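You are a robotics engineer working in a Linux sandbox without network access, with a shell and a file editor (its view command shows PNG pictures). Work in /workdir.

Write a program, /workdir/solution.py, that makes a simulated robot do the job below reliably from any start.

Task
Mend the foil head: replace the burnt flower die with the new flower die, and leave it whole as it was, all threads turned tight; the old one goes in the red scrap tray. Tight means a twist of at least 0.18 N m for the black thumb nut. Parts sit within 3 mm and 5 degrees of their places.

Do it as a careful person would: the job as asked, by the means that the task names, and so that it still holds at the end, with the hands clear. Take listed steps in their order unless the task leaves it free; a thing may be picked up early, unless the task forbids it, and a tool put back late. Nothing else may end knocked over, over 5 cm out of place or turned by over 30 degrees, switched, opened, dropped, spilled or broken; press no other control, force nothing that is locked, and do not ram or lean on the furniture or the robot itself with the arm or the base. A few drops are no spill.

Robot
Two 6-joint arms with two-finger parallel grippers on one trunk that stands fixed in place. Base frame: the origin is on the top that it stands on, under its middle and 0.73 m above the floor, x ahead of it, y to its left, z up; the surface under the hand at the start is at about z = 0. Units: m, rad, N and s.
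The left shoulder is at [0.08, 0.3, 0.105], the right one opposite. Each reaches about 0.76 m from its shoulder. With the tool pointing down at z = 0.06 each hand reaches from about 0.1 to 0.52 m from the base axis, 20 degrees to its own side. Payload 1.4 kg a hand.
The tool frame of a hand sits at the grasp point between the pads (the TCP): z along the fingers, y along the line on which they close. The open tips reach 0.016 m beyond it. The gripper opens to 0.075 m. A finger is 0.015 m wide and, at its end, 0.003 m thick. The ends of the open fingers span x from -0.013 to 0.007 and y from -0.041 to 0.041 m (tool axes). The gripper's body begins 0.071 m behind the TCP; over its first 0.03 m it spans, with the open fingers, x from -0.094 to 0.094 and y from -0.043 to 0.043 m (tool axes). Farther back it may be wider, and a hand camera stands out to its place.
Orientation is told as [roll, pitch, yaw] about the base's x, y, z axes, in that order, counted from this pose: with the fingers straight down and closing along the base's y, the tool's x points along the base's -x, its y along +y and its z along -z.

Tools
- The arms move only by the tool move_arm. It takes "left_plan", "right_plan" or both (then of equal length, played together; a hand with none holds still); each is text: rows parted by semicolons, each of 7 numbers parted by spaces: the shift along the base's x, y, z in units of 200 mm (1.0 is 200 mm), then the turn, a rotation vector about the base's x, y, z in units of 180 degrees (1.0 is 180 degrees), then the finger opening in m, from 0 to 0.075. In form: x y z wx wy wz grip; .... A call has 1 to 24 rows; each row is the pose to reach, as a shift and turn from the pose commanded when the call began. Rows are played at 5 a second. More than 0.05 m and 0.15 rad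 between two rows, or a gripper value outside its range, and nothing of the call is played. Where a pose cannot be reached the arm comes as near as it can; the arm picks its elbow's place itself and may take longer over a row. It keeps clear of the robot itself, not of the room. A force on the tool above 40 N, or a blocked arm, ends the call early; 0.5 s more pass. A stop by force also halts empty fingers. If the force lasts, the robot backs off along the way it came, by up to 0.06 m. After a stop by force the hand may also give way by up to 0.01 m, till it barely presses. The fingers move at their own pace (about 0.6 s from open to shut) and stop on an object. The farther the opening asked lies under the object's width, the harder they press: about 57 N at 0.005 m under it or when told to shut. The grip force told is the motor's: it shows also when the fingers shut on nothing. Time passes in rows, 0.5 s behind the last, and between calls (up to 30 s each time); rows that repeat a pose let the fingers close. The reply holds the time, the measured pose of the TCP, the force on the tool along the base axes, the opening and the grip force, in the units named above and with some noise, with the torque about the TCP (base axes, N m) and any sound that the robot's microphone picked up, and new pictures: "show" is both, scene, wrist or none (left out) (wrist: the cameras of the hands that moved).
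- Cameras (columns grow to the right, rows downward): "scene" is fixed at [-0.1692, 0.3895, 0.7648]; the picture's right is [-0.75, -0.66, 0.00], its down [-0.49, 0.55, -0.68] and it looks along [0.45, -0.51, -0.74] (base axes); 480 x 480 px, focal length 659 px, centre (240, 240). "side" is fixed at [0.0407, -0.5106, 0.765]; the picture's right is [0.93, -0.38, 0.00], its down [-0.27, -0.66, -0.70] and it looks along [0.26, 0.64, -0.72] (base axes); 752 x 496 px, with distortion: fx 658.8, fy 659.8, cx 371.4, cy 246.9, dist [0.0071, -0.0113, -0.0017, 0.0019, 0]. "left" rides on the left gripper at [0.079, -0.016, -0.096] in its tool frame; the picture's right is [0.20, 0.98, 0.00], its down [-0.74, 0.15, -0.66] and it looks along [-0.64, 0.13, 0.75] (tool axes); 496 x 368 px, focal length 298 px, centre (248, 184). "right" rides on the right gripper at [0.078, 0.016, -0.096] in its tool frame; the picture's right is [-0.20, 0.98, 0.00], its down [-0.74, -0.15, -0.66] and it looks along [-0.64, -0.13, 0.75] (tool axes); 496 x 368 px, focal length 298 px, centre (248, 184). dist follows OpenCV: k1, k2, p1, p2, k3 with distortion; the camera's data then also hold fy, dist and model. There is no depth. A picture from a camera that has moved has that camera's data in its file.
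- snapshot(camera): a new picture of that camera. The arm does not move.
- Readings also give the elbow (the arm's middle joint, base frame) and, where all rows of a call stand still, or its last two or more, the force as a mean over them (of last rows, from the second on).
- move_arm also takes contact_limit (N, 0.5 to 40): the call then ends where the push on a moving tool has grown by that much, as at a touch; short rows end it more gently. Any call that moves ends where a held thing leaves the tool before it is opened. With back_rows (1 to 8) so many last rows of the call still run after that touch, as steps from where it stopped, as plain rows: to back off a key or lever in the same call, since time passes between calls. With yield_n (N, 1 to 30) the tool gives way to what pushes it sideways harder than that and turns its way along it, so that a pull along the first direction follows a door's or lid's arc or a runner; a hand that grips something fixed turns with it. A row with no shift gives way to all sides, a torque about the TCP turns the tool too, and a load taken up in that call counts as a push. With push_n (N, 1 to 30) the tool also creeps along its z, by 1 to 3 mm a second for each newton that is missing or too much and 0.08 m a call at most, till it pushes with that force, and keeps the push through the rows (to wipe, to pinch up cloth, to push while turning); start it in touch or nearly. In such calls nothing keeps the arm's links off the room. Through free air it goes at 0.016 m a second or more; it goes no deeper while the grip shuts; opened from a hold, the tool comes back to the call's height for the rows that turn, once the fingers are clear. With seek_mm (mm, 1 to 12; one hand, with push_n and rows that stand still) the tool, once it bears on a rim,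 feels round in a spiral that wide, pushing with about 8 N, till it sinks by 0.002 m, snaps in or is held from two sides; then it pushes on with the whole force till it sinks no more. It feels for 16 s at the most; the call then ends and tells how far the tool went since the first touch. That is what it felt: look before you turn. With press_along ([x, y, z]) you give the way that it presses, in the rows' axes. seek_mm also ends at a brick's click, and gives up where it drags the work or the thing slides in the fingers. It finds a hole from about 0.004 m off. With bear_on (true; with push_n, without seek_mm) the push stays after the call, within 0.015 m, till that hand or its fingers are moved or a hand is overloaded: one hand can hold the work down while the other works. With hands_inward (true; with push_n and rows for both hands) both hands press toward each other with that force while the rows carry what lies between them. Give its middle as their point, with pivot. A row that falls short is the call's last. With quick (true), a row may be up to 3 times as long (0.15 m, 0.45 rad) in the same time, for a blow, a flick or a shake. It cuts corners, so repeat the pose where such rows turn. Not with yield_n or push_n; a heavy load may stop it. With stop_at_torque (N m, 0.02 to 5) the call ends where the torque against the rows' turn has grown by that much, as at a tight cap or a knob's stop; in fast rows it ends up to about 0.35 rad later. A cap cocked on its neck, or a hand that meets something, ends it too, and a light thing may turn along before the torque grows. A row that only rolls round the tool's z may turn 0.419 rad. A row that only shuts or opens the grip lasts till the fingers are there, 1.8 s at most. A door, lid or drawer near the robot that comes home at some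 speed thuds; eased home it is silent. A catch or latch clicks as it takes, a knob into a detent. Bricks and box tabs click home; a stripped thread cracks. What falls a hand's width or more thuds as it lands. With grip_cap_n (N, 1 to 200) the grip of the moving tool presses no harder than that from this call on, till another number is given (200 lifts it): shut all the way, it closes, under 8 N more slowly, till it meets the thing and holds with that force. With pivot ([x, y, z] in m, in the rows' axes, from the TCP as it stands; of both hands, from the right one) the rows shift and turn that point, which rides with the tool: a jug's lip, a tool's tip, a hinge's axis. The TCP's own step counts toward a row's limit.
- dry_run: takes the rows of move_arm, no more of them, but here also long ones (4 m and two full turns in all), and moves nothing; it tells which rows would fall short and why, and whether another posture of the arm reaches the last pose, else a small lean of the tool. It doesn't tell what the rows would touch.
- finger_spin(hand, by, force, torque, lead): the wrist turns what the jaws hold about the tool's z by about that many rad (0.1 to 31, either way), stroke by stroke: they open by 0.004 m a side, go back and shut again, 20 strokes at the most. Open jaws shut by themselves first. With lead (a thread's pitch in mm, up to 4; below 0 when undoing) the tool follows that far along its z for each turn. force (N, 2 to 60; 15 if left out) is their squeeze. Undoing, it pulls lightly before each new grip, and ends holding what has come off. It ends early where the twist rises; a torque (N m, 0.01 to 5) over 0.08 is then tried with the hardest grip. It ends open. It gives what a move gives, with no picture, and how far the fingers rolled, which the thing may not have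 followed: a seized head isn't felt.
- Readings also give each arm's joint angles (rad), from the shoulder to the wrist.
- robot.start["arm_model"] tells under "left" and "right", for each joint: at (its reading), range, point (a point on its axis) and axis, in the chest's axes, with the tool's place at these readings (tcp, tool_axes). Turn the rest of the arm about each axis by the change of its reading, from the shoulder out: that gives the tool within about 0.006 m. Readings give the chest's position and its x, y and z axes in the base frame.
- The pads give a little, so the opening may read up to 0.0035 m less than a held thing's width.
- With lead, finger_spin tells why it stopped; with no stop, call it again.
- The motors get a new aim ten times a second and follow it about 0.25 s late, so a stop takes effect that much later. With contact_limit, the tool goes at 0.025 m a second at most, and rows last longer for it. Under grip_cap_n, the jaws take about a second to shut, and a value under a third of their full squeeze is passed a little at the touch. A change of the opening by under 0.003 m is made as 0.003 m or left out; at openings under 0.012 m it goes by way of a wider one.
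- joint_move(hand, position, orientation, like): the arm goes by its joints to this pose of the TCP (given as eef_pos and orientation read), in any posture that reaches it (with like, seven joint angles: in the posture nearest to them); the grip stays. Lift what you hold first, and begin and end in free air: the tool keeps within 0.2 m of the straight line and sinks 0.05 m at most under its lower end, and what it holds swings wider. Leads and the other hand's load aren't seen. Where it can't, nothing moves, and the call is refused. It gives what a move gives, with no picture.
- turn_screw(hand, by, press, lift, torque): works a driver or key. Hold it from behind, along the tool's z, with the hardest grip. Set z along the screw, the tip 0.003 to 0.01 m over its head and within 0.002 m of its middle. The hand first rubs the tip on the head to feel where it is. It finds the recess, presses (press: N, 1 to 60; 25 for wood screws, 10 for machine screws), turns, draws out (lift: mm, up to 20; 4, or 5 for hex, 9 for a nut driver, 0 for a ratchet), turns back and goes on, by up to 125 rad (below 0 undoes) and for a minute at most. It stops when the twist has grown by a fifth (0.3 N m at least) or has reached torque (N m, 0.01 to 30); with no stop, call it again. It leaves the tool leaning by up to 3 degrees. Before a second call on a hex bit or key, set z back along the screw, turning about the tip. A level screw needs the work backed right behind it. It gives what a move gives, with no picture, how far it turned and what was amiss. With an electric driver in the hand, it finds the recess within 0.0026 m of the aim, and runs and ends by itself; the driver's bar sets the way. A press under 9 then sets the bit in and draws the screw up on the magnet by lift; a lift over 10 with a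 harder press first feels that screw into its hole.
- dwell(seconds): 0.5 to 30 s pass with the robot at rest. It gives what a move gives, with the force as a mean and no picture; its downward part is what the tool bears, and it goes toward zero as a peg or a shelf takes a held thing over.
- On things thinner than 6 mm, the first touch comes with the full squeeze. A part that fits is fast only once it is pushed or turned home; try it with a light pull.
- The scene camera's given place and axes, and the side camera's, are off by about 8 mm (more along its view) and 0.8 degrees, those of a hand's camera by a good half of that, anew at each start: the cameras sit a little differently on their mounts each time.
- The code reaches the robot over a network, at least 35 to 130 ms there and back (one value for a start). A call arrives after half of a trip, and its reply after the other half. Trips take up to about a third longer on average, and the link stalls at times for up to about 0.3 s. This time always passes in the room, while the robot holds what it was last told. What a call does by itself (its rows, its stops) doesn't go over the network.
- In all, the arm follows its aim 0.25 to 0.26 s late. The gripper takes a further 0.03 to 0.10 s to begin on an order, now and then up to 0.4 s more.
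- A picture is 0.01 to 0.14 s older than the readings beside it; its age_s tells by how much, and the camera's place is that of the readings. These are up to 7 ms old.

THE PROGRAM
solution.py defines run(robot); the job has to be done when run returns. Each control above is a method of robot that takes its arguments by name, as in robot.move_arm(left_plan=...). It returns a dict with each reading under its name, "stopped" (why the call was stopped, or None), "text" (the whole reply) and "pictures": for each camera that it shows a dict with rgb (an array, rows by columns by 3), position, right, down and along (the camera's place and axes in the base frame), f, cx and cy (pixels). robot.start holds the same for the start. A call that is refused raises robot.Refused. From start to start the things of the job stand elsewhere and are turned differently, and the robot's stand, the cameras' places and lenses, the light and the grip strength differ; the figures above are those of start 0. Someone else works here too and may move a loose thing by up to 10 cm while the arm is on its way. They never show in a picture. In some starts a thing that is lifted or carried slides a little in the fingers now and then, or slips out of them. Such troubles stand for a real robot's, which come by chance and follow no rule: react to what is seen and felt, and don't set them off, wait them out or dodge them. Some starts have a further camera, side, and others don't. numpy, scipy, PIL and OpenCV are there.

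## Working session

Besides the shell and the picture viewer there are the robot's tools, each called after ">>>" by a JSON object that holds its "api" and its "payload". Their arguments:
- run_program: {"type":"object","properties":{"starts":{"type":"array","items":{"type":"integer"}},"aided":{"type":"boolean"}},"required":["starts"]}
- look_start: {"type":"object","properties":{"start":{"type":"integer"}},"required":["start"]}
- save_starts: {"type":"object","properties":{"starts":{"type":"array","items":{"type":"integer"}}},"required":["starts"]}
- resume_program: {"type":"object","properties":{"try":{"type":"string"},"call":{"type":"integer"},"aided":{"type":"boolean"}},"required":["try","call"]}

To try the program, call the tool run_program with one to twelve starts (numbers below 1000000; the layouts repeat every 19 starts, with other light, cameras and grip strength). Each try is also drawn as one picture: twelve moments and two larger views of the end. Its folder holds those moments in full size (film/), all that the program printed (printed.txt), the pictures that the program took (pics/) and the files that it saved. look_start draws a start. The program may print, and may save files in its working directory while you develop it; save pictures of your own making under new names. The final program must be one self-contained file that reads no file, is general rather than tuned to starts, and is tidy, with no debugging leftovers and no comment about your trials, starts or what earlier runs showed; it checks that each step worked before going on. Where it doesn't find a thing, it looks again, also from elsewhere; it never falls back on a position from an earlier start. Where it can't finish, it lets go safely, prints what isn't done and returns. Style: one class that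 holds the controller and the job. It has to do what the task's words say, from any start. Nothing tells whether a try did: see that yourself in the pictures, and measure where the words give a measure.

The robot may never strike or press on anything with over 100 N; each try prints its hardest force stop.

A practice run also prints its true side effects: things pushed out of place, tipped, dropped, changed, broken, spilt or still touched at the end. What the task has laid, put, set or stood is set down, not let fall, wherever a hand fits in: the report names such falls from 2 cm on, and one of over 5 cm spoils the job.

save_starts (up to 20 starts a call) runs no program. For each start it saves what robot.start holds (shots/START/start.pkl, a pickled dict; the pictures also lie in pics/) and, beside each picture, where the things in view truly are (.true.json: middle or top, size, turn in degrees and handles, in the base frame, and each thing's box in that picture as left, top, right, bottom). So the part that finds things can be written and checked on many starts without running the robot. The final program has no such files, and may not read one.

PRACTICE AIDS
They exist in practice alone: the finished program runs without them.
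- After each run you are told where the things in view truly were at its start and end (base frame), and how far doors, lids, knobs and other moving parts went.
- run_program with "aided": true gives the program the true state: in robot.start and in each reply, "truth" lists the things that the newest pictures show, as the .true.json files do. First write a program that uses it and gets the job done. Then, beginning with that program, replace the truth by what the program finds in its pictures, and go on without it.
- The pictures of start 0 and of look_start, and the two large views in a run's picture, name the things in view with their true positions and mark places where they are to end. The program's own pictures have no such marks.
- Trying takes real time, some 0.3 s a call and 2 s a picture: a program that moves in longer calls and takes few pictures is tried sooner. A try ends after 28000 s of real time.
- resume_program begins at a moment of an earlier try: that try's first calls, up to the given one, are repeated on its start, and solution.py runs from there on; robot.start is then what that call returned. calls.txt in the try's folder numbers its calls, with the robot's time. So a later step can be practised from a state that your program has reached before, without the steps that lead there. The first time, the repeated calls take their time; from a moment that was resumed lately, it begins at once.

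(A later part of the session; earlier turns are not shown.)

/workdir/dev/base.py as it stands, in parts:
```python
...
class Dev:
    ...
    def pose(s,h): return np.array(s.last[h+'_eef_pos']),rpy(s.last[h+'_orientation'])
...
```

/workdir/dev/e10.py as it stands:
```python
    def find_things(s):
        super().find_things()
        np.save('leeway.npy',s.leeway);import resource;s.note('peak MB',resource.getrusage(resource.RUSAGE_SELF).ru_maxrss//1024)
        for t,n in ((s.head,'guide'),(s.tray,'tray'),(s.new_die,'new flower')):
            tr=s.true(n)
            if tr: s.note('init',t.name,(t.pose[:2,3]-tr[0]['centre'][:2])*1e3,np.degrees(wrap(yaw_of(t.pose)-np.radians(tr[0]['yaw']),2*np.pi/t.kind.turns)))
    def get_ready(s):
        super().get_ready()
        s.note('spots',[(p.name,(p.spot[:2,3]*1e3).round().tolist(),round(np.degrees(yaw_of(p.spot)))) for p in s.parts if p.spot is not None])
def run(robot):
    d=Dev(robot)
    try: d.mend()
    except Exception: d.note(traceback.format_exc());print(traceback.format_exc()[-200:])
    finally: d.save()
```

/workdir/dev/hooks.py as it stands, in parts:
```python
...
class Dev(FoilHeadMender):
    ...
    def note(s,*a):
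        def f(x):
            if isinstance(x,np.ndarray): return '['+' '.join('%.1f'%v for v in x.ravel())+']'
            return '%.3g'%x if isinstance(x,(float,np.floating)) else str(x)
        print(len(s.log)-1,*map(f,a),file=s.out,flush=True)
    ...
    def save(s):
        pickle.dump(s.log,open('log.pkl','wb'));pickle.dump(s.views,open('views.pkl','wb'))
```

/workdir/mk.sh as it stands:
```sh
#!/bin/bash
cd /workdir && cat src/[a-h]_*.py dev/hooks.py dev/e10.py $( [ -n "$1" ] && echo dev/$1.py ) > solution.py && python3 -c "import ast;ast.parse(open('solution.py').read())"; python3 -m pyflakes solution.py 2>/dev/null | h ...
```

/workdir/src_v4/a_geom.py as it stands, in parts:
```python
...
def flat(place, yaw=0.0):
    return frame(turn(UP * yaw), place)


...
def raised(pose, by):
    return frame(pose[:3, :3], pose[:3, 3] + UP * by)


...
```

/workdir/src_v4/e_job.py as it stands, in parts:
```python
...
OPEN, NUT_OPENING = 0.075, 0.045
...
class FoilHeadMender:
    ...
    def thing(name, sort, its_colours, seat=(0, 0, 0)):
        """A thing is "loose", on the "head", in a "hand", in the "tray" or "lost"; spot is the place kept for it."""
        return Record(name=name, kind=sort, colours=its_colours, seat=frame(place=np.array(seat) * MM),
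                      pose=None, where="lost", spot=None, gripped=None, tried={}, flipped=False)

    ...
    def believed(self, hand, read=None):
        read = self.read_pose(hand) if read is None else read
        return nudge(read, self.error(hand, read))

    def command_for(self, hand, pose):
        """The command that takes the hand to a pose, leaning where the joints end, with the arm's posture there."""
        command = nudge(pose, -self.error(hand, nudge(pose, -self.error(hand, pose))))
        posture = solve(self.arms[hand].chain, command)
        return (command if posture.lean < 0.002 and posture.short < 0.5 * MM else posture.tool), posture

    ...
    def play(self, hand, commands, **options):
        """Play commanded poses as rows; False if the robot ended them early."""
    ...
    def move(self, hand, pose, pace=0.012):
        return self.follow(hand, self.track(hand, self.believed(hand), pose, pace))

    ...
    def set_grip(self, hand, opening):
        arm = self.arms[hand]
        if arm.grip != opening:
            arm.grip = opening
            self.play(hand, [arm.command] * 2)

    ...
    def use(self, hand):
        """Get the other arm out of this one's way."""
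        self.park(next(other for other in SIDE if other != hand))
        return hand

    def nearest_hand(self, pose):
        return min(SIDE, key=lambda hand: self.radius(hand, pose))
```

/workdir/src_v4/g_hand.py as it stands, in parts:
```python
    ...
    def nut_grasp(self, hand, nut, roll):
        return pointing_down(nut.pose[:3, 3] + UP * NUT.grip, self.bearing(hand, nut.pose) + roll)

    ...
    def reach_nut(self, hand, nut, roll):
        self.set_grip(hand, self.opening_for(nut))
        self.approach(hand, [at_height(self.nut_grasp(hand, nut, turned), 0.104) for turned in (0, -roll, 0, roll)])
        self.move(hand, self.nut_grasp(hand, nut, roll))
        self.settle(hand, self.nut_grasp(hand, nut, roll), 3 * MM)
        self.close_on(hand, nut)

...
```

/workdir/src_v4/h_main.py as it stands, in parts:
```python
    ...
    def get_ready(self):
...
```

>>> {"api": "run_program", "payload": {"starts": [172,173,174,175,176,177,178,179,180,181]}}

```text
start 172: the program ran to its end; ended at 1530 s after 630 calls; force stops 0; side effects: none; picture: runs/051_start172/film.png
truly, at the start (base frame, m): new flower die middle [0.217, -0.127, 0.016], turned 119.0 degrees; black die frame middle [0.31, -0.03, 0.029], turned -90.0 degrees; silver foil guide middle [0.31, -0.03, 0.04], turned -90.0 degrees; black thumb nut middle [0.31, 0.034, 0.055], turned -90.0 degrees; black thumb nut middle [0.31, -0.094, 0.055], turned -90.0 degrees; burnt flower die middle [0.31, -0.03, 0.032], turned -90.0 degrees; scrap top [0.202, 0.156, 0.004], turned -54.0 degrees; red scrap tray middle [0.202, 0.156, 0.015], turned -54.0 degrees; foil head leaflet middle [0.559, -0.083, 0.133], turned -91.0 degrees; white mouth seal middle [0.35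, -0.595, 0.006], turned 90.0 degrees; orange shoulder ring middle [0.255, -0.615, 0.007], turned 90.0 degrees; silvered glass liner middle [0.365, -0.69, 0.078], turned 90.0 degrees; black liner cushion middle [0.255, -0.705, 0.01], turned 90.0 degrees
truly, at the end (base frame, m): new flower die middle [0.31, -0.03, 0.032], turned 180.0 degrees; black die frame middle [0.31, -0.03, 0.029], turned -90.0 degrees; silver foil guide middle [0.31, -0.03, 0.04], turned -90.0 degrees; black thumb nut middle [0.31, 0.034, 0.055], turned -28.0 degrees; black thumb nut middle [0.31, -0.094, 0.055], turned -24.0 degrees; burnt flower die middle [0.201, 0.157, 0.02], turned -54.0 degrees; scrap top [0.202, 0.156, 0.004], turned -54.0 degrees; red scrap tray middle [0.202, 0.156, 0.015], turned -54.0 degrees; white mouth seal middle [0.35, -0.595, 0.006], turned 90.0 degrees; orange shoulder ring middle [0.255, -0.615, 0.007], turned 90.0 degrees; silvered glass liner middle [0.365, -0.69, 0.078], turned 90.0 degrees; black liner cushion middle [0.255, -0.705, 0.01], turned 90.0 degrees; foil head leaflet middle [0.559, -0.083, 0.133], turned -91.0 degrees
Done: the head is whole with the new die, both nuts are tight, and the burnt die is in the tray.

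start 173: the program ran to its end; ended at 1505 s after 592 calls; force stops 0; side effects: none; picture: runs/051_start173/film.png
truly, at the start (base frame, m): new flower die middle [0.174, -0.173, 0.016], turned -73.0 degrees; black die frame middle [0.31, -0.08, 0.029], turned -90.0 degrees; silver foil guide middle [0.31, -0.08, 0.04], turned -90.0 degrees; black thumb nut middle [0.31, -0.016, 0.055], turned -90.0 degrees; black thumb nut middle [0.31, -0.144, 0.055], turned -90.0 degrees; burnt flower die middle [0.31, -0.08, 0.032], turned -90.0 degrees; scrap top [0.167, 0.102, 0.004], turned -86.0 degrees; foil head leaflet middle [0.545, -0.065, 0.133], turned -91.0 degrees; red scrap tray middle [0.167, 0.102, 0.015], turned -86.0 degrees; white mouth seal middle [0.35, -0.645, 0.006], turned 90.0 degrees; orange shoulder ring middle [0.255, -0.665, 0.007], turned 90.0 degrees
truly, at the end (base frame, m): new flower die middle [0.31, -0.08, 0.032], turned -90.0 degrees; black die frame middle [0.31, -0.08, 0.029], turned -90.0 degrees; silver foil guide middle [0.31, -0.08, 0.04], turned -90.0 degrees; black thumb nut middle [0.31, -0.016, 0.055], turned -34.0 degrees; black thumb nut middle [0.31, -0.144, 0.055], turned -28.0 degrees; burnt flower die middle [0.166, 0.096, 0.02], turned 5.0 degrees; scrap top [0.167, 0.102, 0.004], turned -86.0 degrees; red scrap tray middle [0.167, 0.102, 0.015], turned -86.0 degrees; white mouth seal middle [0.35, -0.645, 0.006], turned 90.0 degrees; orange shoulder ring middle [0.255, -0.665, 0.007], turned 90.0 degrees; foil head leaflet middle [0.545, -0.065, 0.133], turned -91.0 degrees; black liner cushion middle [0.255, -0.755, 0.01], turned 90.0 degrees
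Mishap: the first thumb nut is not where it was.
Done: the head is whole with the new die, both nuts are tight, and the burnt die is in the tray.

start 174: the program ran to its end; ended at 1593 s after 684 calls; force stops 0; side effects: none; picture: runs/051_start174/film.png
truly, at the start (base frame, m): new flower die middle [0.363, -0.234, 0.016], turned 172.0 degrees; black die frame middle [0.31, -0.08, 0.029], turned -90.0 degrees; silver foil guide middle [0.31, -0.08, 0.04], turned -90.0 degrees; black thumb nut middle [0.31, -0.016, 0.055], turned -90.0 degrees; black thumb nut middle [0.31, -0.144, 0.055], turned -90.0 degrees; burnt flower die middle [0.31, -0.08, 0.032], turned -90.0 degrees; scrap top [0.235, 0.153, 0.004], turned -89.0 degrees; foil head leaflet middle [0.554, -0.135, 0.133], turned -95.0 degrees; red scrap tray middle [0.235, 0.153, 0.015], turned -89.0 degrees; white mouth seal middle [0.35, -0.645, 0.006], turned 90.0 degrees; orange shoulder ring middle [0.255, -0.665, 0.007], turned 90.0 degrees
truly, at the end (base frame, m): new flower die middle [0.31, -0.08, 0.032], turned 180.0 degrees; black die frame middle [0.31, -0.08, 0.029], turned -90.0 degrees; silver foil guide middle [0.31, -0.08, 0.04], turned -90.0 degrees; black thumb nut middle [0.31, -0.016, 0.055], turned -177.0 degrees; black thumb nut middle [0.31, -0.144, 0.055], turned -18.0 degrees; burnt flower die middle [0.234, 0.157, 0.02], turned 91.0 degrees; scrap top [0.235, 0.153, 0.004], turned -89.0 degrees; red scrap tray middle [0.235, 0.153, 0.015], turned -89.0 degrees; white mouth seal middle [0.35, -0.645, 0.006], turned 90.0 degrees; foil head leaflet middle [0.554, -0.135, 0.133], turned -95.0 degrees; orange shoulder ring middle [0.255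, -0.665, 0.007], turned 90.0 degrees; silvered glass liner middle [0.365, -0.74, 0.078], turned 90.0 degrees; black liner cushion middle [0.255, -0.755, 0.01], turned 90.0 degrees
Mishap: the die frame slipped out of the fingers.
Done: the head is whole with the new die, both nuts are tight, and the burnt die is in the tray.

start 175: the program ran to its end; ended at 1459 s after 587 calls; force stops 0; side effects: none; picture: runs/051_start175/film.png
truly, at the start (base frame, m): new flower die middle [0.121, -0.015, 0.016], turned -20.0 degrees; black die frame middle [0.31, 0.22, 0.029], turned -90.0 degrees; silver foil guide middle [0.31, 0.22, 0.04], turned -90.0 degrees; black thumb nut middle [0.31, 0.284, 0.055], turned -90.0 degrees; black thumb nut middle [0.31, 0.156, 0.055], turned -90.0 degrees; burnt flower die middle [0.31, 0.22, 0.032], turned -90.0 degrees; scrap top [0.222, 0.396, 0.004], turned -114.0 degrees; white mouth seal middle [0.35, -0.345, 0.006], turned 90.0 degrees; silvered glass liner middle [0.365, -0.44, 0.078], turned 90.0 degrees; orange shoulder ring middle [0.255, -0.365, 0.007], turned 90.0 degrees; foil head leaflet middle [0.534, 0.117, 0.133], turned -95.0 degrees; red scrap tray middle [0.222, 0.396, 0.015], turned -114.0 degrees
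truly, at the end (base frame, m): new flower die middle [0.31, 0.22, 0.032], turned 90.0 degrees; black die frame middle [0.31, 0.22, 0.029], turned -90.0 degrees; silver foil guide middle [0.31, 0.22, 0.04], turned -90.0 degrees; black thumb nut middle [0.31, 0.284, 0.055], turned -24.0 degrees; black thumb nut middle [0.31, 0.156, 0.055], turned -27.0 degrees; burnt flower die middle [0.219, 0.392, 0.02], turned -25.0 degrees; scrap top [0.222, 0.396, 0.004], turned -114.0 degrees; orange shoulder ring middle [0.255, -0.365, 0.007], turned 90.0 degrees; red scrap tray middle [0.222, 0.396, 0.015], turned -114.0 degrees; white mouth seal middle [0.35, -0.345, 0.006], turned 90.0 degrees; silvered glass liner middle [0.365, -0.44, 0.078], turned 90.0 degrees; black liner cushion middle [0.255, -0.455, 0.01], turned 90.0 degrees; flask foot middle [0.3, -0.57, 0.016], turned -90.0 degrees; foil head leaflet middle [0.534, 0.117, 0.133], turned -95.0 degrees
Done: the head is whole with the new die, both nuts are tight, and the burnt die is in the tray.

start 176: the program ran to its end; ended at 1671 s after 656 calls; force stops 0; side effects: none; picture: runs/051_start176/film.png
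truly, at the start (base frame, m): new flower die middle [0.144, -0.145, 0.016], turned -90.0 degrees; black die frame middle [0.31, 0.02, 0.029], turned -90.0 degrees; silver foil guide middle [0.31, 0.02, 0.04], turned -90.0 degrees; black thumb nut middle [0.31, 0.084, 0.055], turned -90.0 degrees; black thumb nut middle [0.31, -0.044, 0.055], turned -90.0 degrees; burnt flower die middle [0.31, 0.02, 0.032], turned -90.0 degrees; scrap top [0.181, 0.167, 0.004], turned -59.0 degrees; red scrap tray middle [0.181, 0.167, 0.015], turned -59.0 degrees; white mouth seal middle [0.35, -0.545, 0.006], turned 90.0 degrees; foil head leaflet middle [0.543, -0.051, 0.133], turned -100.0 degrees
truly, at the end (base frame, m): new flower die middle [0.31, 0.02, 0.032], turned -90.0 degrees; black die frame middle [0.31, 0.02, 0.029], turned -90.0 degrees; silver foil guide middle [0.31, 0.021, 0.04], turned -90.0 degrees; black thumb nut middle [0.31, 0.084, 0.055], turned -33.0 degrees; black thumb nut middle [0.31, -0.044, 0.055], turned -19.0 degrees; burnt flower die middle [0.185, 0.163, 0.02], turned -62.0 degrees; scrap top [0.181, 0.167, 0.004], turned -59.0 degrees; red scrap tray middle [0.181, 0.167, 0.015], turned -59.0 degrees; white mouth seal middle [0.35, -0.545, 0.006], turned 90.0 degrees; orange shoulder ring middle [0.255, -0.565, 0.007], turned 90.0 degrees; foil head leaflet middle [0.543, -0.051, 0.133], turned -100.0 degrees
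Mishap: the scrap tray is not where it was.
Mishap: the burnt die is not where it was.
Done: the head is whole with the new die, both nuts are tight, and the burnt die is in the tray.

start 177: the program ran to its end; ended at 1547 s after 617 calls; force stops 0; side effects: none; picture: runs/051_start177/film.png
truly, at the start (base frame, m): new flower die middle [0.18, 0.053, 0.016], turned -130.0 degrees; black die frame middle [0.31, -0.08, 0.029], turned -90.0 degrees; silver foil guide middle [0.31, -0.08, 0.04], turned -90.0 degrees; black thumb nut middle [0.31, -0.016, 0.055], turned -90.0 degrees; black thumb nut middle [0.31, -0.144, 0.055], turned -90.0 degrees; burnt flower die middle [0.31, -0.08, 0.032], turned -90.0 degrees; scrap top [0.305, 0.192, 0.004], turned -110.0 degrees; red scrap tray middle [0.305, 0.192, 0.015], turned -110.0 degrees; foil head leaflet middle [0.545, -0.084, 0.133], turned -73.0 degrees; white mouth seal middle [0.35, -0.645, 0.006], turned 90.0 degrees; orange shoulder ring middle [0.255, -0.665, 0.007], turned 90.0 degrees; silvered glass liner middle [0.365, -0.74, 0.078], turned 90.0 degrees
truly, at the end (base frame, m): new flower die middle [0.31, -0.08, 0.032], turned -180.0 degrees; black die frame middle [0.31, -0.08, 0.029], turned -90.0 degrees; silver foil guide middle [0.31, -0.08, 0.04], turned -90.0 degrees; black thumb nut middle [0.31, -0.016, 0.055], turned -16.0 degrees; black thumb nut middle [0.31, -0.144, 0.055], turned -28.0 degrees; burnt flower die middle [0.305, 0.192, 0.02], turned 70.0 degrees; scrap top [0.305, 0.192, 0.004], turned -110.0 degrees; red scrap tray middle [0.305, 0.192, 0.015], turned -110.0 degrees; white mouth seal middle [0.35, -0.645, 0.006], turned 90.0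 degrees; orange shoulder ring middle [0.255, -0.665, 0.007], turned 90.0 degrees; foil head leaflet middle [0.545, -0.084, 0.133], turned -73.0 degrees; silvered glass liner middle [0.365, -0.74, 0.078], turned 90.0 degrees
Done: the head is whole with the new die, both nuts are tight, and the burnt die is in the tray.

start 178: the program ran to its end; ended at 1534 s after 597 calls; force stops 0; side effects: none; picture: runs/051_start178/film.png
truly, at the start (base frame, m): new flower die middle [0.385, -0.119, 0.016], turned 33.0 degrees; black die frame middle [0.31, 0.02, 0.029], turned -90.0 degrees; silver foil guide middle [0.31, 0.02, 0.04], turned -90.0 degrees; black thumb nut middle [0.31, 0.084, 0.055], turned -90.0 degrees; black thumb nut middle [0.31, -0.044, 0.055], turned -90.0 degrees; burnt flower die middle [0.31, 0.02, 0.032], turned -90.0 degrees; scrap top [0.18, 0.188, 0.004], turned -98.0 degrees; red scrap tray middle [0.18, 0.188, 0.015], turned -98.0 degrees; white mouth seal middle [0.35, -0.545, 0.006], turned 90.0 degrees; foil head leaflet middle [0.555, -0.026, 0.133], turned -88.0 degrees; orange shoulder ring middle [0.255, -0.565, 0.007], turned 90.0 degrees; silvered glass liner middle [0.365, -0.64, 0.078], turned 90.0 degrees; black liner cushion middle [0.255, -0.655, 0.01], turned 90.0 degrees
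truly, at the end (base frame, m): new flower die middle [0.31, 0.02, 0.032], turned 90.0 degrees; black die frame middle [0.31, 0.02, 0.029], turned -90.0 degrees; silver foil guide middle [0.31, 0.021, 0.04], turned -90.0 degrees; black thumb nut middle [0.31, 0.084, 0.055], turned 8.0 degrees; black thumb nut middle [0.31, -0.044, 0.055], turned -41.0 degrees; burnt flower die middle [0.18, 0.189, 0.02], turned -9.0 degrees; scrap top [0.18, 0.187, 0.004], turned -98.0 degrees; red scrap tray middle [0.18, 0.187, 0.015], turned -98.0 degrees; orange shoulder ring middle [0.255, -0.565, 0.007], turned 90.0 degrees; white mouth seal middle [0.35, -0.545, 0.006], turned 90.0 degrees; silvered glass liner middle [0.365, -0.64, 0.078], turned 90.0 degrees; black liner cushion middle [0.255, -0.655, 0.01], turned 90.0 degrees; foil head leaflet middle [0.555, -0.026, 0.133], turned -88.0 degrees
Mishap: the second thumb nut slipped out of the fingers.
Mishap: the second thumb nut is not where it was.
Done: the head is whole with the new die, both nuts are tight, and the burnt die is in the tray.

start 179: the program ran to its end; ended at 1470 s after 594 calls; force stops 0; side effects: none; picture: runs/051_start179/film.png
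truly, at the start (base frame, m): new flower die middle [0.07, -0.148, 0.016], turned -111.0 degrees; black die frame middle [0.26, -0.08, 0.029], turned -90.0 degrees; silver foil guide middle [0.26, -0.08, 0.04], turned -90.0 degrees; black thumb nut middle [0.26, -0.016, 0.055], turned -90.0 degrees; black thumb nut middle [0.26, -0.144, 0.055], turned -90.0 degrees; burnt flower die middle [0.26, -0.08, 0.032], turned -90.0 degrees; scrap top [0.243, 0.107, 0.004], turned -95.0 degrees; red scrap tray middle [0.243, 0.107, 0.015], turned -95.0 degrees; foil head leaflet middle [0.515, 0.001, 0.133], turned -85.0 degrees; white mouth seal middle [0.3, -0.645, 0.006], turned 90.0 degrees; orange shoulder ring middle [0.205, -0.665, 0.007], turned 90.0 degrees
truly, at the end (base frame, m): new flower die middle [0.26, -0.08, 0.032], turned -90.0 degrees; black die frame middle [0.26, -0.08, 0.029], turned -90.0 degrees; silver foil guide middle [0.26, -0.081, 0.04], turned -90.0 degrees; black thumb nut middle [0.26, -0.016, 0.055], turned -29.0 degrees; black thumb nut middle [0.26, -0.144, 0.055], turned -42.0 degrees; burnt flower die middle [0.243, 0.106, 0.02], turned -95.0 degrees; scrap top [0.243, 0.107, 0.004], turned -95.0 degrees; red scrap tray middle [0.243, 0.107, 0.015], turned -95.0 degrees; white mouth seal middle [0.3, -0.645, 0.006], turned 90.0 degrees; orange shoulder ring middle [0.205, -0.665, 0.007], turned 90.0 degrees; foil head leaflet middle [0.515, 0.001, 0.133], turned -85.0 degrees; silvered glass liner middle [0.315, -0.74, 0.078], turned 90.0 degrees
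Done: the head is whole with the new die, both nuts are tight, and the burnt die is in the tray.

start 180: the program ran to its end; ended at 1638 s after 650 calls; force stops 0; side effects: none; picture: runs/051_start180/film.png
truly, at the start (base frame, m): new flower die middle [0.382, -0.137, 0.016], turned 27.0 degrees; black die frame middle [0.26, -0.13, 0.029], turned -90.0 degrees; silver foil guide middle [0.26, -0.13, 0.04], turned -90.0 degrees; black thumb nut middle [0.26, -0.066, 0.055], turned -90.0 degrees; black thumb nut middle [0.26, -0.194, 0.055], turned -90.0 degrees; burnt flower die middle [0.26, -0.13, 0.032], turned -90.0 degrees; scrap top [0.215, 0.124, 0.004], turned -60.0 degrees; red scrap tray middle [0.215, 0.124, 0.015], turned -60.0 degrees; foil head leaflet middle [0.552, -0.047, 0.133], turned -83.0 degrees
truly, at the end (base frame, m): new flower die middle [0.26, -0.13, 0.032], turned 0.0 degrees; black die frame middle [0.26, -0.13, 0.029], turned -90.0 degrees; silver foil guide middle [0.26, -0.13, 0.04], turned -90.0 degrees; black thumb nut middle [0.26, -0.066, 0.055], turned -140.0 degrees; black thumb nut middle [0.26, -0.194, 0.055], turned -19.0 degrees; burnt flower die middle [0.216, 0.121, 0.02], turned 30.0 degrees; scrap top [0.215, 0.124, 0.004], turned -60.0 degrees; red scrap tray middle [0.215, 0.124, 0.015], turned -60.0 degrees; white mouth seal middle [0.3, -0.695, 0.006], turned 90.0 degrees; foil head leaflet middle [0.552, -0.047, 0.133], turned -83.0 degrees; orange shoulder ring middle [0.205, -0.715, 0.007], turned 90.0 degrees
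Mishap: the second thumb nut slipped out of the fingers.
Mishap: the burnt die slipped out of the fingers.
Done: the head is whole with the new die, both nuts are tight, and the burnt die is in the tray.

start 181: the program ran to its end; ended at 1544 s after 605 calls; force stops 0; side effects: none; picture: runs/051_start181/film.png
truly, at the start (base frame, m): new flower die middle [0.208, -0.187, 0.016], turned 3.0 degrees; black die frame middle [0.26, 0.02, 0.029], turned -90.0 degrees; silver foil guide middle [0.26, 0.02, 0.04], turned -90.0 degrees; black thumb nut middle [0.26, 0.084, 0.055], turned -90.0 degrees; black thumb nut middle [0.26, -0.044, 0.055], turned -90.0 degrees; burnt flower die middle [0.26, 0.02, 0.032], turned -90.0 degrees; scrap top [0.253, 0.255, 0.004], turned -74.0 degrees; red scrap tray middle [0.253, 0.255, 0.015], turned -74.0 degrees; foil head leaflet middle [0.562, 0.152, 0.133], turned -92.0 degrees; white mouth seal middle [0.3, -0.545, 0.006], turned 90.0 degrees; orange shoulder ring middle [0.205, -0.565, 0.007], turned 90.0 degrees; silvered glass liner middle [0.315, -0.64, 0.078], turned 90.0 degrees; black liner cushion middle [0.205, -0.655, 0.01], turned 90.0 degrees
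truly, at the end (base frame, m): new flower die middle [0.26, 0.02, 0.032], turned 90.0 degrees; black die frame middle [0.26, 0.02, 0.029], turned -90.0 degrees; silver foil guide middle [0.26, 0.02, 0.04], turned -90.0 degrees; black thumb nut middle [0.26, 0.084, 0.055], turned -32.0 degrees; black thumb nut middle [0.26, -0.044, 0.055], turned -25.0 degrees; burnt flower die middle [0.255, 0.259, 0.02], turned 15.0 degrees; scrap top [0.253, 0.255, 0.004], turned -74.0 degrees; red scrap tray middle [0.253, 0.255, 0.015], turned -74.0 degrees; white mouth seal middle [0.3, -0.545, 0.006], turned 90.0 degrees; orange shoulder ring middle [0.205, -0.565, 0.007], turned 90.0 degrees; silvered glass liner middle [0.315, -0.64, 0.078], turned 90.0 degrees; foil head leaflet middle [0.562, 0.152, 0.133], turned -92.0 degrees; black liner cushion middle [0.205, -0.655, 0.01], turned 90.0 degrees
Mishap: the second thumb nut is not where it was.
Done: the head is whole with the new die, both nuts are tight, and the burnt die is in the tray.
```

```bash
cd /workdir && cat > dev/e23.py <<'E'
class Brk(Dev):
    """practice only: measures the twist at which each nut comes loose"""
    def brk(s,hand,nut,tag):
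        s.reach_nut(hand,nut,-.5);T=[]
        for roll in np.arange(-.48,.9,.035):
            s.play(hand,[s.command_for(hand,s.nut_grasp(hand,nut,roll))[0]]*3);T.append(-s.reading[hand+'_torque'][2])
        T=np.convolve(T,[.5,.5],'valid')
        s.note('BRK',tag,T*10);s.set_grip(hand,NUT_OPENING);s.move(hand,raised(s.believed(hand),.04))
        print(tag,'y %.3f'%nut.pose[1,3],'peak %.2f'%T.max(),'free %.2f'%T[-6:].mean(),'net %.2f'%(T.max()-T[-6:].mean()))
    def agreeing(s,views,thing,model):
        if thing is s.head: return super().agreeing(views,thing,model)
        thing.pose=flat((.55,0,0))
    def free_spot(s,*a): return None
    def mend(s):
        s.get_ready()
        for nut in s.nuts:
            hand=s.use(s.nearest_hand(nut.pose));s.brk(hand,nut,nut.name)
def run(robot):
    d=Brk(robot)
    try: d.mend()
    except Exception: d.note(traceback.format_exc());print(traceback.format_exc()[-300:])
    finally: d.save()
E
./mk.sh e23; tail -2 runs/051_start174/calls.txt runs/051_start180/calls.txt 2>/dev/null || (tail -n2 runs/051_start174/calls.txt; tail -n2 runs/051_start180/calls.txt)
```

```text
683 1591.5 s move_arm
684 1592.9 s move_arm
649 1632.2 s move_arm
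650 1637.6 s move_arm
```

>>> {"api": "resume_program", "payload": {"try": "051_start174", "call": 684}}

```text
start 174: the program ran to its end; ended at 1804 s after 136 calls; force stops 0; side effects: none; picture: runs/052_start174/film.png
truly, at the start (base frame, m): new flower die middle [0.363, -0.234, 0.016], turned 172.0 degrees; black die frame middle [0.31, -0.08, 0.029], turned -90.0 degrees; silver foil guide middle [0.31, -0.08, 0.04], turned -90.0 degrees; black thumb nut middle [0.31, -0.016, 0.055], turned -90.0 degrees; black thumb nut middle [0.31, -0.144, 0.055], turned -90.0 degrees; burnt flower die middle [0.31, -0.08, 0.032], turned -90.0 degrees; scrap top [0.235, 0.153, 0.004], turned -89.0 degrees; foil head leaflet middle [0.554, -0.135, 0.133], turned -95.0 degrees; red scrap tray middle [0.235, 0.153, 0.015], turned -89.0 degrees; white mouth seal middle [0.35, -0.645, 0.006], turned 90.0 degrees; orange shoulder ring middle [0.255, -0.665, 0.007], turned 90.0 degrees
truly, at the end (base frame, m): new flower die middle [0.31, -0.08, 0.032], turned 180.0 degrees; black die frame middle [0.31, -0.08, 0.029], turned -90.0 degrees; silver foil guide middle [0.31, -0.08, 0.04], turned -90.0 degrees; black thumb nut middle [0.31, -0.016, 0.055], turned -98.0 degrees; black thumb nut middle [0.31, -0.144, 0.055], turned 60.0 degrees; burnt flower die middle [0.234, 0.157, 0.02], turned 91.0 degrees; scrap top [0.235, 0.153, 0.004], turned -89.0 degrees; red scrap tray middle [0.235, 0.153, 0.015], turned -89.0 degrees; foil head leaflet middle [0.554, -0.135, 0.133], turned -95.0 degrees
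first thumb nut y -0.138 peak 0.34 free 0.09 net 0.25
second thumb nut y -0.010 peak 0.38 free 0.09 net 0.29
```

```bash
cd /workdir && cp dev/final_v4.py solution.py && tail -3 solution.py && grep -c "self.note\|self.show\|open(" solution.py
```

```text
def run(robot):
    FoilHeadMender(robot).mend()
0
```

>>> {"api": "run_program", "payload": {"starts": [182,183,184,185,186,187,188,189,190,191]}}

```text
start 182: the program ran to its end; ended at 1519 s after 614 calls; force stops 0; side effects: none; picture: runs/053_start182/film.png
truly, at the start (base frame, m): new flower die middle [0.316, -0.271, 0.016], turned -102.0 degrees; black die frame middle [0.31, 0.02, 0.029], turned -90.0 degrees; silver foil guide middle [0.31, 0.02, 0.04], turned -90.0 degrees; black thumb nut middle [0.31, 0.084, 0.055], turned -90.0 degrees; black thumb nut middle [0.31, -0.044, 0.055], turned -90.0 degrees; burnt flower die middle [0.31, 0.02, 0.032], turned -90.0 degrees; scrap top [0.332, 0.27, 0.004], turned -69.0 degrees; red scrap tray middle [0.332, 0.27, 0.015], turned -69.0 degrees; foil head leaflet middle [0.535, 0.132, 0.133], turned -88.0 degrees; white mouth seal middle [0.35, -0.545, 0.006], turned 90.0 degrees; orange shoulder ring middle [0.255, -0.565, 0.007], turned 90.0 degrees; silvered glass liner middle [0.365, -0.64, 0.078], turned 90.0 degrees
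truly, at the end (base frame, m): new flower die middle [0.31, 0.02, 0.032], turned 0.0 degrees; black die frame middle [0.31, 0.02, 0.029], turned -90.0 degrees; silver foil guide middle [0.31, 0.021, 0.04], turned -90.0 degrees; black thumb nut middle [0.31, 0.084, 0.055], turned -18.0 degrees; black thumb nut middle [0.31, -0.044, 0.055], turned -29.0 degrees; burnt flower die middle [0.333, 0.272, 0.02], turned 18.0 degrees; scrap top [0.332, 0.27, 0.004], turned -69.0 degrees; red scrap tray middle [0.332, 0.27, 0.015], turned -69.0 degrees; orange shoulder ring middle [0.255, -0.565, 0.007], turned 90.0 degrees; white mouth seal middle [0.35, -0.545, 0.006], turned 90.0 degrees; silvered glass liner middle [0.365, -0.64, 0.078], turned 90.0 degrees; foil head leaflet middle [0.535, 0.132, 0.133], turned -88.0 degrees
Done: the head is whole with the new die, both nuts are tight, and the burnt die is in the tray.

start 183: the program ran to its end; ended at 1496 s after 613 calls; force stops 0; side effects: none; picture: runs/053_start183/film.png
truly, at the start (base frame, m): new flower die middle [0.402, 0.008, 0.016], turned -39.0 degrees; black die frame middle [0.26, -0.08, 0.029], turned -90.0 degrees; silver foil guide middle [0.26, -0.08, 0.04], turned -90.0 degrees; black thumb nut middle [0.26, -0.016, 0.055], turned -90.0 degrees; black thumb nut middle [0.26, -0.144, 0.055], turned -90.0 degrees; burnt flower die middle [0.26, -0.08, 0.032], turned -90.0 degrees; scrap top [0.148, 0.152, 0.004], turned -125.0 degrees; foil head leaflet middle [0.561, -0.05, 0.133], turned -89.0 degrees; red scrap tray middle [0.148, 0.152, 0.015], turned -125.0 degrees; white mouth seal middle [0.3, -0.645, 0.006], turned 90.0 degrees; orange shoulder ring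 middle [0.205, -0.665, 0.007], turned 90.0 degrees
truly, at the end (base frame, m): new flower die middle [0.26, -0.08, 0.032], turned -90.0 degrees; black die frame middle [0.26, -0.08, 0.029], turned -90.0 degrees; silver foil guide middle [0.26, -0.08, 0.04], turned -90.0 degrees; black thumb nut middle [0.26, -0.016, 0.055], turned -34.0 degrees; black thumb nut middle [0.26, -0.144, 0.055], turned -22.0 degrees; burnt flower die middle [0.148, 0.152, 0.02], turned -36.0 degrees; scrap top [0.148, 0.152, 0.004], turned -125.0 degrees; red scrap tray middle [0.148, 0.152, 0.015], turned -125.0 degrees; white mouth seal middle [0.3, -0.645, 0.006], turned 90.0 degrees; foil head leaflet middle [0.561, -0.05, 0.133], turned -89.0 degrees; silvered glass liner middle [0.315, -0.74, 0.078], turned 90.0 degrees
Done: the head is whole with the new die, both nuts are tight, and the burnt die is in the tray.

start 184: the program ran to its end; ended at 1692 s after 679 calls; force stops 0; side effects: none; picture: runs/053_start184/film.png
truly, at the start (base frame, m): new flower die middle [0.163, 0.147, 0.016], turned -36.0 degrees; black die frame middle [0.31, 0.07, 0.029], turned -90.0 degrees; silver foil guide middle [0.31, 0.07, 0.04], turned -90.0 degrees; black thumb nut middle [0.31, 0.134, 0.055], turned -90.0 degrees; black thumb nut middle [0.31, 0.006, 0.055], turned -90.0 degrees; burnt flower die middle [0.31, 0.07, 0.032], turned -90.0 degrees; scrap top [0.241, 0.268, 0.004], turned -65.0 degrees; red scrap tray middle [0.241, 0.268, 0.015], turned -65.0 degrees; foil head leaflet middle [0.485, 0.066, 0.133], turned -90.0 degrees; orange shoulder ring middle [0.255, -0.515, 0.007], turned 90.0 degrees
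truly, at the end (base frame, m): new flower die middle [0.31, 0.07, 0.032], turned -180.0 degrees; black die frame middle [0.31, 0.07, 0.029], turned -90.0 degrees; silver foil guide middle [0.31, 0.07, 0.04], turned -90.0 degrees; black thumb nut middle [0.31, 0.134, 0.055], turned -24.0 degrees; black thumb nut middle [0.31, 0.006, 0.055], turned -46.0 degrees; burnt flower die middle [0.241, 0.27, 0.02], turned 23.0 degrees; scrap top [0.241, 0.268, 0.004], turned -65.0 degrees; red scrap tray middle [0.241, 0.268, 0.015], turned -65.0 degrees; orange shoulder ring middle [0.255, -0.515, 0.007], turned 90.0 degrees; white mouth seal middle [0.35, -0.495, 0.006], turned 90.0 degrees; silvered glass liner middle [0.365, -0.59, 0.078], turned 90.0 degrees; foil head leaflet middle [0.485, 0.066, 0.133], turned -90.0 degrees
Mishap: the new die slipped out of the fingers.
Mishap: the foil guide slipped out of the fingers.
Done: the head is whole with the new die, both nuts are tight, and the burnt die is in the tray.

start 185: the program ran to its end; ended at 1543 s after 624 calls; force stops 0; side effects: none; picture: runs/053_start185/film.png
truly, at the start (base frame, m): new flower die middle [0.25, -0.29, 0.016], turned -31.0 degrees; black die frame middle [0.26, -0.13, 0.029], turned -90.0 degrees; silver foil guide middle [0.26, -0.13, 0.04], turned -90.0 degrees; black thumb nut middle [0.26, -0.066, 0.055], turned -90.0 degrees; black thumb nut middle [0.26, -0.194, 0.055], turned -90.0 degrees; burnt flower die middle [0.26, -0.13, 0.032], turned -90.0 degrees; scrap top [0.315, 0.071, 0.004], turned -56.0 degrees; red scrap tray middle [0.315, 0.071, 0.015], turned -56.0 degrees; foil head leaflet middle [0.564, -0.03, 0.133], turned -91.0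 degrees; white mouth seal middle [0.3, -0.695, 0.006], turned 90.0 degrees
truly, at the end (base frame, m): new flower die middle [0.26, -0.13, 0.032], turned 0.0 degrees; black die frame middle [0.26, -0.131, 0.029], turned -90.0 degrees; silver foil guide middle [0.26, -0.13, 0.04], turned -90.0 degrees; black thumb nut middle [0.26, -0.066, 0.055], turned -36.0 degrees; black thumb nut middle [0.26, -0.194, 0.055], turned -19.0 degrees; burnt flower die middle [0.317, 0.066, 0.02], turned 34.0 degrees; scrap top [0.315, 0.071, 0.004], turned -56.0 degrees; red scrap tray middle [0.315, 0.071, 0.015], turned -56.0 degrees; white mouth seal middle [0.3, -0.695, 0.006], turned 90.0 degrees; orange shoulder ring middle [0.205, -0.715, 0.007], turned 90.0 degrees; foil head leaflet middle [0.564, -0.03, 0.133], turned -91.0 degrees
Mishap: the burnt die slipped out of the fingers.
Done: the head is whole with the new die, both nuts are tight, and the burnt die is in the tray.

start 186: the program ran to its end; ended at 1592 s after 648 calls; force stops 0; side effects: none; picture: runs/053_start186/film.png
truly, at the start (base frame, m): new flower die middle [0.136, -0.128, 0.016], turned 165.0 degrees; black die frame middle [0.31, 0.02, 0.029], turned -90.0 degrees; silver foil guide middle [0.31, 0.02, 0.04], turned -90.0 degrees; black thumb nut middle [0.31, 0.084, 0.055], turned -90.0 degrees; black thumb nut middle [0.31, -0.044, 0.055], turned -90.0 degrees; burnt flower die middle [0.31, 0.02, 0.032], turned -90.0 degrees; scrap top [0.176, 0.199, 0.004], turned -99.0 degrees; red scrap tray middle [0.176, 0.199, 0.015], turned -99.0 degrees; foil head leaflet middle [0.5, -0.001, 0.133], turned -90.0 degrees; orange shoulder ring middle [0.255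, -0.565, 0.007], turned 90.0 degrees; silvered glass liner middle [0.365, -0.64, 0.078], turned 90.0 degrees
truly, at the end (base frame, m): new flower die middle [0.31, 0.02, 0.032], turned 180.0 degrees; black die frame middle [0.31, 0.02, 0.029], turned -90.0 degrees; silver foil guide middle [0.31, 0.02, 0.04], turned -90.0 degrees; black thumb nut middle [0.31, 0.084, 0.055], turned -21.0 degrees; black thumb nut middle [0.31, -0.044, 0.055], turned -19.0 degrees; burnt flower die middle [0.176, 0.202, 0.02], turned -11.0 degrees; scrap top [0.176, 0.199, 0.004], turned -99.0 degrees; red scrap tray middle [0.176, 0.199, 0.015], turned -99.0 degrees; orange shoulder ring middle [0.255, -0.565, 0.007], turned 90.0 degrees; white mouth seal middle [0.35, -0.545, 0.006], turned 90.0 degrees; silvered glass liner middle [0.365, -0.64, 0.078], turned 90.0 degrees; foil head leaflet middle [0.5, -0.001, 0.133], turned -90.0 degrees
Done: the head is whole with the new die, both nuts are tight, and the burnt die is in the tray.

start 187: the program ran to its end; ended at 1545 s after 617 calls; force stops 0; side effects: none; picture: runs/053_start187/film.png
truly, at the start (base frame, m): new flower die middle [0.216, -0.17, 0.016], turned -11.0 degrees; black die frame middle [0.26, 0.02, 0.029], turned -90.0 degrees; silver foil guide middle [0.26, 0.02, 0.04], turned -90.0 degrees; black thumb nut middle [0.26, 0.084, 0.055], turned -90.0 degrees; black thumb nut middle [0.26, -0.044, 0.055], turned -90.0 degrees; burnt flower die middle [0.26, 0.02, 0.032], turned -90.0 degrees; scrap top [0.162, -0.027, 0.004], turned 91.0 degrees; foil head leaflet middle [0.51, 0.099, 0.133], turned -101.0 degrees; orange shoulder ring middle [0.205, -0.565, 0.007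], turned 90.0 degrees; silvered glass liner middle [0.315, -0.64, 0.078], turned 90.0 degrees; red scrap tray middle [0.162, -0.027, 0.015], turned 91.0 degrees; black liner cushion middle [0.205, -0.655, 0.01], turned 90.0 degrees
truly, at the end (base frame, m): new flower die middle [0.26, 0.02, 0.032], turned 0.0 degrees; black die frame middle [0.26, 0.02, 0.029], turned -90.0 degrees; silver foil guide middle [0.26, 0.02, 0.04], turned -90.0 degrees; black thumb nut middle [0.26, 0.084, 0.055], turned -17.0 degrees; black thumb nut middle [0.26, -0.044, 0.055], turned -30.0 degrees; burnt flower die middle [0.17, -0.035, 0.02], turned -88.0 degrees; scrap top [0.162, -0.027, 0.004], turned 91.0 degrees; white mouth seal middle [0.3, -0.545, 0.006], turned 90.0 degrees; silvered glass liner middle [0.315, -0.64, 0.078], turned 90.0 degrees; foil head leaflet middle [0.51, 0.099, 0.133], turned -101.0 degrees; red scrap tray middle [0.162, -0.027, 0.015], turned 91.0 degrees; black liner cushion middle [0.205, -0.655, 0.01], turned 90.0 degrees
Mishap: the die frame is not where it was.
Done: the head is whole with the new die, both nuts are tight, and the burnt die is in the tray.

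start 188: the program ran to its end; ended at 1449 s after 591 calls; force stops 0; side effects: none; picture: runs/053_start188/film.png
truly, at the start (base frame, m): new flower die middle [0.198, -0.213, 0.016], turned -85.0 degrees; black die frame middle [0.26, -0.03, 0.029], turned -90.0 degrees; silver foil guide middle [0.26, -0.03, 0.04], turned -90.0 degrees; black thumb nut middle [0.26, 0.034, 0.055], turned -90.0 degrees; black thumb nut middle [0.26, -0.094, 0.055], turned -90.0 degrees; burnt flower die middle [0.26, -0.03, 0.032], turned -90.0 degrees; scrap top [0.269, 0.221, 0.004], turned -85.0 degrees; red scrap tray middle [0.269, 0.221, 0.015], turned -85.0 degrees; white mouth seal middle [0.3, -0.595, 0.006], turned 90.0 degrees; foil head leaflet middle [0.489, -0.03, 0.133], turned -105.0 degrees; orange shoulder ring middle [0.205, -0.615, 0.007], turned 90.0 degrees; silvered glass liner middle [0.315, -0.69, 0.078], turned 90.0 degrees; black liner cushion middle [0.205, -0.705, 0.01], turned 90.0 degrees
truly, at the end (base frame, m): new flower die middle [0.26, -0.03, 0.032], turned 0.0 degrees; black die frame middle [0.26, -0.03, 0.029], turned -90.0 degrees; silver foil guide middle [0.26, -0.03, 0.04], turned -90.0 degrees; black thumb nut middle [0.26, 0.034, 0.055], turned -20.0 degrees; black thumb nut middle [0.26, -0.094, 0.055], turned -27.0 degrees; burnt flower die middle [0.27, 0.224, 0.02], turned 8.0 degrees; scrap top [0.269, 0.221, 0.004], turned -85.0 degrees; red scrap tray middle [0.269, 0.221, 0.015], turned -85.0 degrees; white mouth seal middle [0.3, -0.595, 0.006], turned 90.0 degrees; orange shoulder ring middle [0.205, -0.615, 0.007], turned 90.0 degrees; foil head leaflet middle [0.489, -0.03, 0.133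], turned -105.0 degrees; silvered glass liner middle [0.315, -0.69, 0.078], turned 90.0 degrees; black liner cushion middle [0.205, -0.705, 0.01], turned 90.0 degrees
Done: the head is whole with the new die, both nuts are tight, and the burnt die is in the tray.

start 189: the program ran to its end; ended at 1771 s after 706 calls; force stops 0; side effects: none; picture: runs/053_start189/film.png
truly, at the start (base frame, m): new flower die middle [0.33, -0.122, 0.016], turned 37.0 degrees; black die frame middle [0.26, 0.02, 0.029], turned -90.0 degrees; silver foil guide middle [0.26, 0.02, 0.04], turned -90.0 degrees; black thumb nut middle [0.26, 0.084, 0.055], turned -90.0 degrees; black thumb nut middle [0.26, -0.044, 0.055], turned -90.0 degrees; burnt flower die middle [0.26, 0.02, 0.032], turned -90.0 degrees; scrap top [0.133, 0.163, 0.004], turned -122.0 degrees; white mouth seal middle [0.3, -0.545, 0.006], turned 90.0 degrees; foil head leaflet middle [0.504, -0.093, 0.133], turned -98.0 degrees; orange shoulder ring middle [0.205, -0.565, 0.007], turned 90.0 degrees; red scrap tray middle [0.133, 0.163, 0.015], turned -122.0 degrees; silvered glass liner middle [0.315, -0.64, 0.078], turned 90.0 degrees
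truly, at the end (base frame, m): new flower die middle [0.26, 0.02, 0.032], turned 90.0 degrees; black die frame middle [0.26, 0.02, 0.029], turned -90.0 degrees; silver foil guide middle [0.26, 0.02, 0.04], turned -90.0 degrees; black thumb nut middle [0.26, 0.084, 0.055], turned -62.0 degrees; black thumb nut middle [0.26, -0.044, 0.055], turned -15.0 degrees; burnt flower die middle [0.133, 0.163, 0.02], turned -32.0 degrees; scrap top [0.132, 0.163, 0.004], turned -122.0 degrees; red scrap tray middle [0.132, 0.163, 0.015], turned -122.0 degrees; white mouth seal middle [0.3, -0.545, 0.006], turned 90.0 degrees; orange shoulder ring middle [0.205, -0.565, 0.007], turned 90.0 degrees; silvered glass liner middle [0.315, -0.64, 0.078], turned 90.0 degrees; foil head leaflet middle [0.504, -0.093, 0.133], turned -98.0 degrees; black liner cushion middle [0.205, -0.655, 0.01], turned 90.0 degrees
Mishap: the die frame is not where it was.
Mishap: the foil guide slipped out of the fingers.
Mishap: the second thumb nut slipped out of the fingers.
Done: the head is whole with the new die, both nuts are tight, and the burnt die is in the tray.

start 190: the program ran to its end; ended at 2554 s after 730 calls; force stops 0; side effects: dh nut0 on the floor; picture: runs/053_start190/film.png
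truly, at the start (base frame, m): new flower die middle [0.29, -0.158, 0.016], turned -148.0 degrees; black die frame middle [0.31, 0.02, 0.029], turned -90.0 degrees; silver foil guide middle [0.31, 0.02, 0.04], turned -90.0 degrees; black thumb nut middle [0.31, 0.084, 0.055], turned -90.0 degrees; black thumb nut middle [0.31, -0.044, 0.055], turned -90.0 degrees; burnt flower die middle [0.31, 0.02, 0.032], turned -90.0 degrees; scrap top [0.27, 0.242, 0.004], turned -113.0 degrees; red scrap tray middle [0.27, 0.242, 0.015], turned -113.0 degrees; foil head leaflet middle [0.531, 0.109, 0.133], turned -82.0 degrees; white mouth seal middle [0.35, -0.545, 0.006], turned 90.0 degrees; orange shoulder ring middle [0.255, -0.565, 0.007], turned 90.0 degrees
truly, at the end (base frame, m): new flower die middle [0.283, -0.163, 0.016], turned -136.0 degrees; black die frame middle [0.31, 0.02, 0.029], turned -90.0 degrees; silver foil guide middle [0.31, 0.02, 0.04], turned -90.0 degrees; black thumb nut middle [0.632, 1.004, -0.717], turned -75.0 degrees; black thumb nut middle [0.366, -0.124, 0.011], turned -31.0 degrees; burnt flower die middle [0.31, 0.02, 0.032], turned -90.0 degrees; scrap top [0.27, 0.243, 0.004], turned -113.0 degrees; red scrap tray middle [0.27, 0.243, 0.015], turned -113.0 degrees; white mouth seal middle [0.35, -0.545, 0.006], turned 90.0 degrees; orange shoulder ring middle [0.255, -0.565, 0.007], turned 90.0 degrees; silvered glass liner middle [0.365, -0.64, 0.078], turned 90.0 degrees; foil head leaflet middle [0.531, 0.109, 0.133], turned -82.0 degrees
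Mishap: the first thumb nut slipped out of the fingers.
Mishap: the second thumb nut slipped out of the fingers.
Mishap: the second thumb nut is nowhere to be seen.
Mishap: the second thumb nut is nowhere to be seen.
Mishap: the second thumb nut is nowhere to be seen.
Mishap: the second thumb nut is nowhere to be seen.
Mishap: the second thumb nut is nowhere to be seen.
Mishap: the second thumb nut lay where the right hand could not grip it.
Given up, as the second thumb nut lay where the right hand could not grip it. Not done: taking off the second thumb nut; taking off the foil guide; taking off the die frame; putting the burnt die in the tray; fitting the new die; fitting the die frame; fitting the foil guide; fitting the first thumb nut; fitting the second thumb nut.

start 191: the program ran to its end; ended at 1586 s after 651 calls; force stops 0; side effects: none; picture: runs/053_start191/film.png
truly, at the start (base frame, m): new flower die middle [0.217, -0.127, 0.016], turned 119.0 degrees; black die frame middle [0.31, -0.03, 0.029], turned -90.0 degrees; silver foil guide middle [0.31, -0.03, 0.04], turned -90.0 degrees; black thumb nut middle [0.31, 0.034, 0.055], turned -90.0 degrees; black thumb nut middle [0.31, -0.094, 0.055], turned -90.0 degrees; burnt flower die middle [0.31, -0.03, 0.032], turned -90.0 degrees; scrap top [0.202, 0.156, 0.004], turned -54.0 degrees; red scrap tray middle [0.202, 0.156, 0.015], turned -54.0 degrees; foil head leaflet middle [0.559, -0.083, 0.133], turned -91.0 degrees; white mouth seal middle [0.35, -0.595, 0.006], turned 90.0 degrees; orange shoulder ring middle [0.255, -0.615, 0.007], turned 90.0 degrees; silvered glass liner middle [0.365, -0.69, 0.078], turned 90.0 degrees; black liner cushion middle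 [0.255, -0.705, 0.01], turned 90.0 degrees
truly, at the end (base frame, m): new flower die middle [0.31, -0.03, 0.032], turned 180.0 degrees; black die frame middle [0.31, -0.03, 0.029], turned -90.0 degrees; silver foil guide middle [0.31, -0.03, 0.04], turned -90.0 degrees; black thumb nut middle [0.31, 0.034, 0.055], turned -35.0 degrees; black thumb nut middle [0.31, -0.094, 0.055], turned -14.0 degrees; burnt flower die middle [0.201, 0.157, 0.02], turned -54.0 degrees; scrap top [0.202, 0.156, 0.004], turned -54.0 degrees; red scrap tray middle [0.202, 0.156, 0.015], turned -54.0 degrees; white mouth seal middle [0.35, -0.595, 0.006], turned 90.0 degrees; orange shoulder ring middle [0.255, -0.615, 0.007], turned 90.0 degrees; silvered glass liner middle [0.365, -0.69, 0.078], turned 90.0 degrees; black liner cushion middle [0.255, -0.705, 0.01], turned 90.0 degrees; foil head leaflet middle [0.559, -0.083, 0.133], turned -91.0 degrees
Mishap: the new die slipped out of the fingers.
Mishap: the second thumb nut is not where it was.
Done: the head is whole with the new die, both nuts are tight, and the burnt die is in the tray.
```

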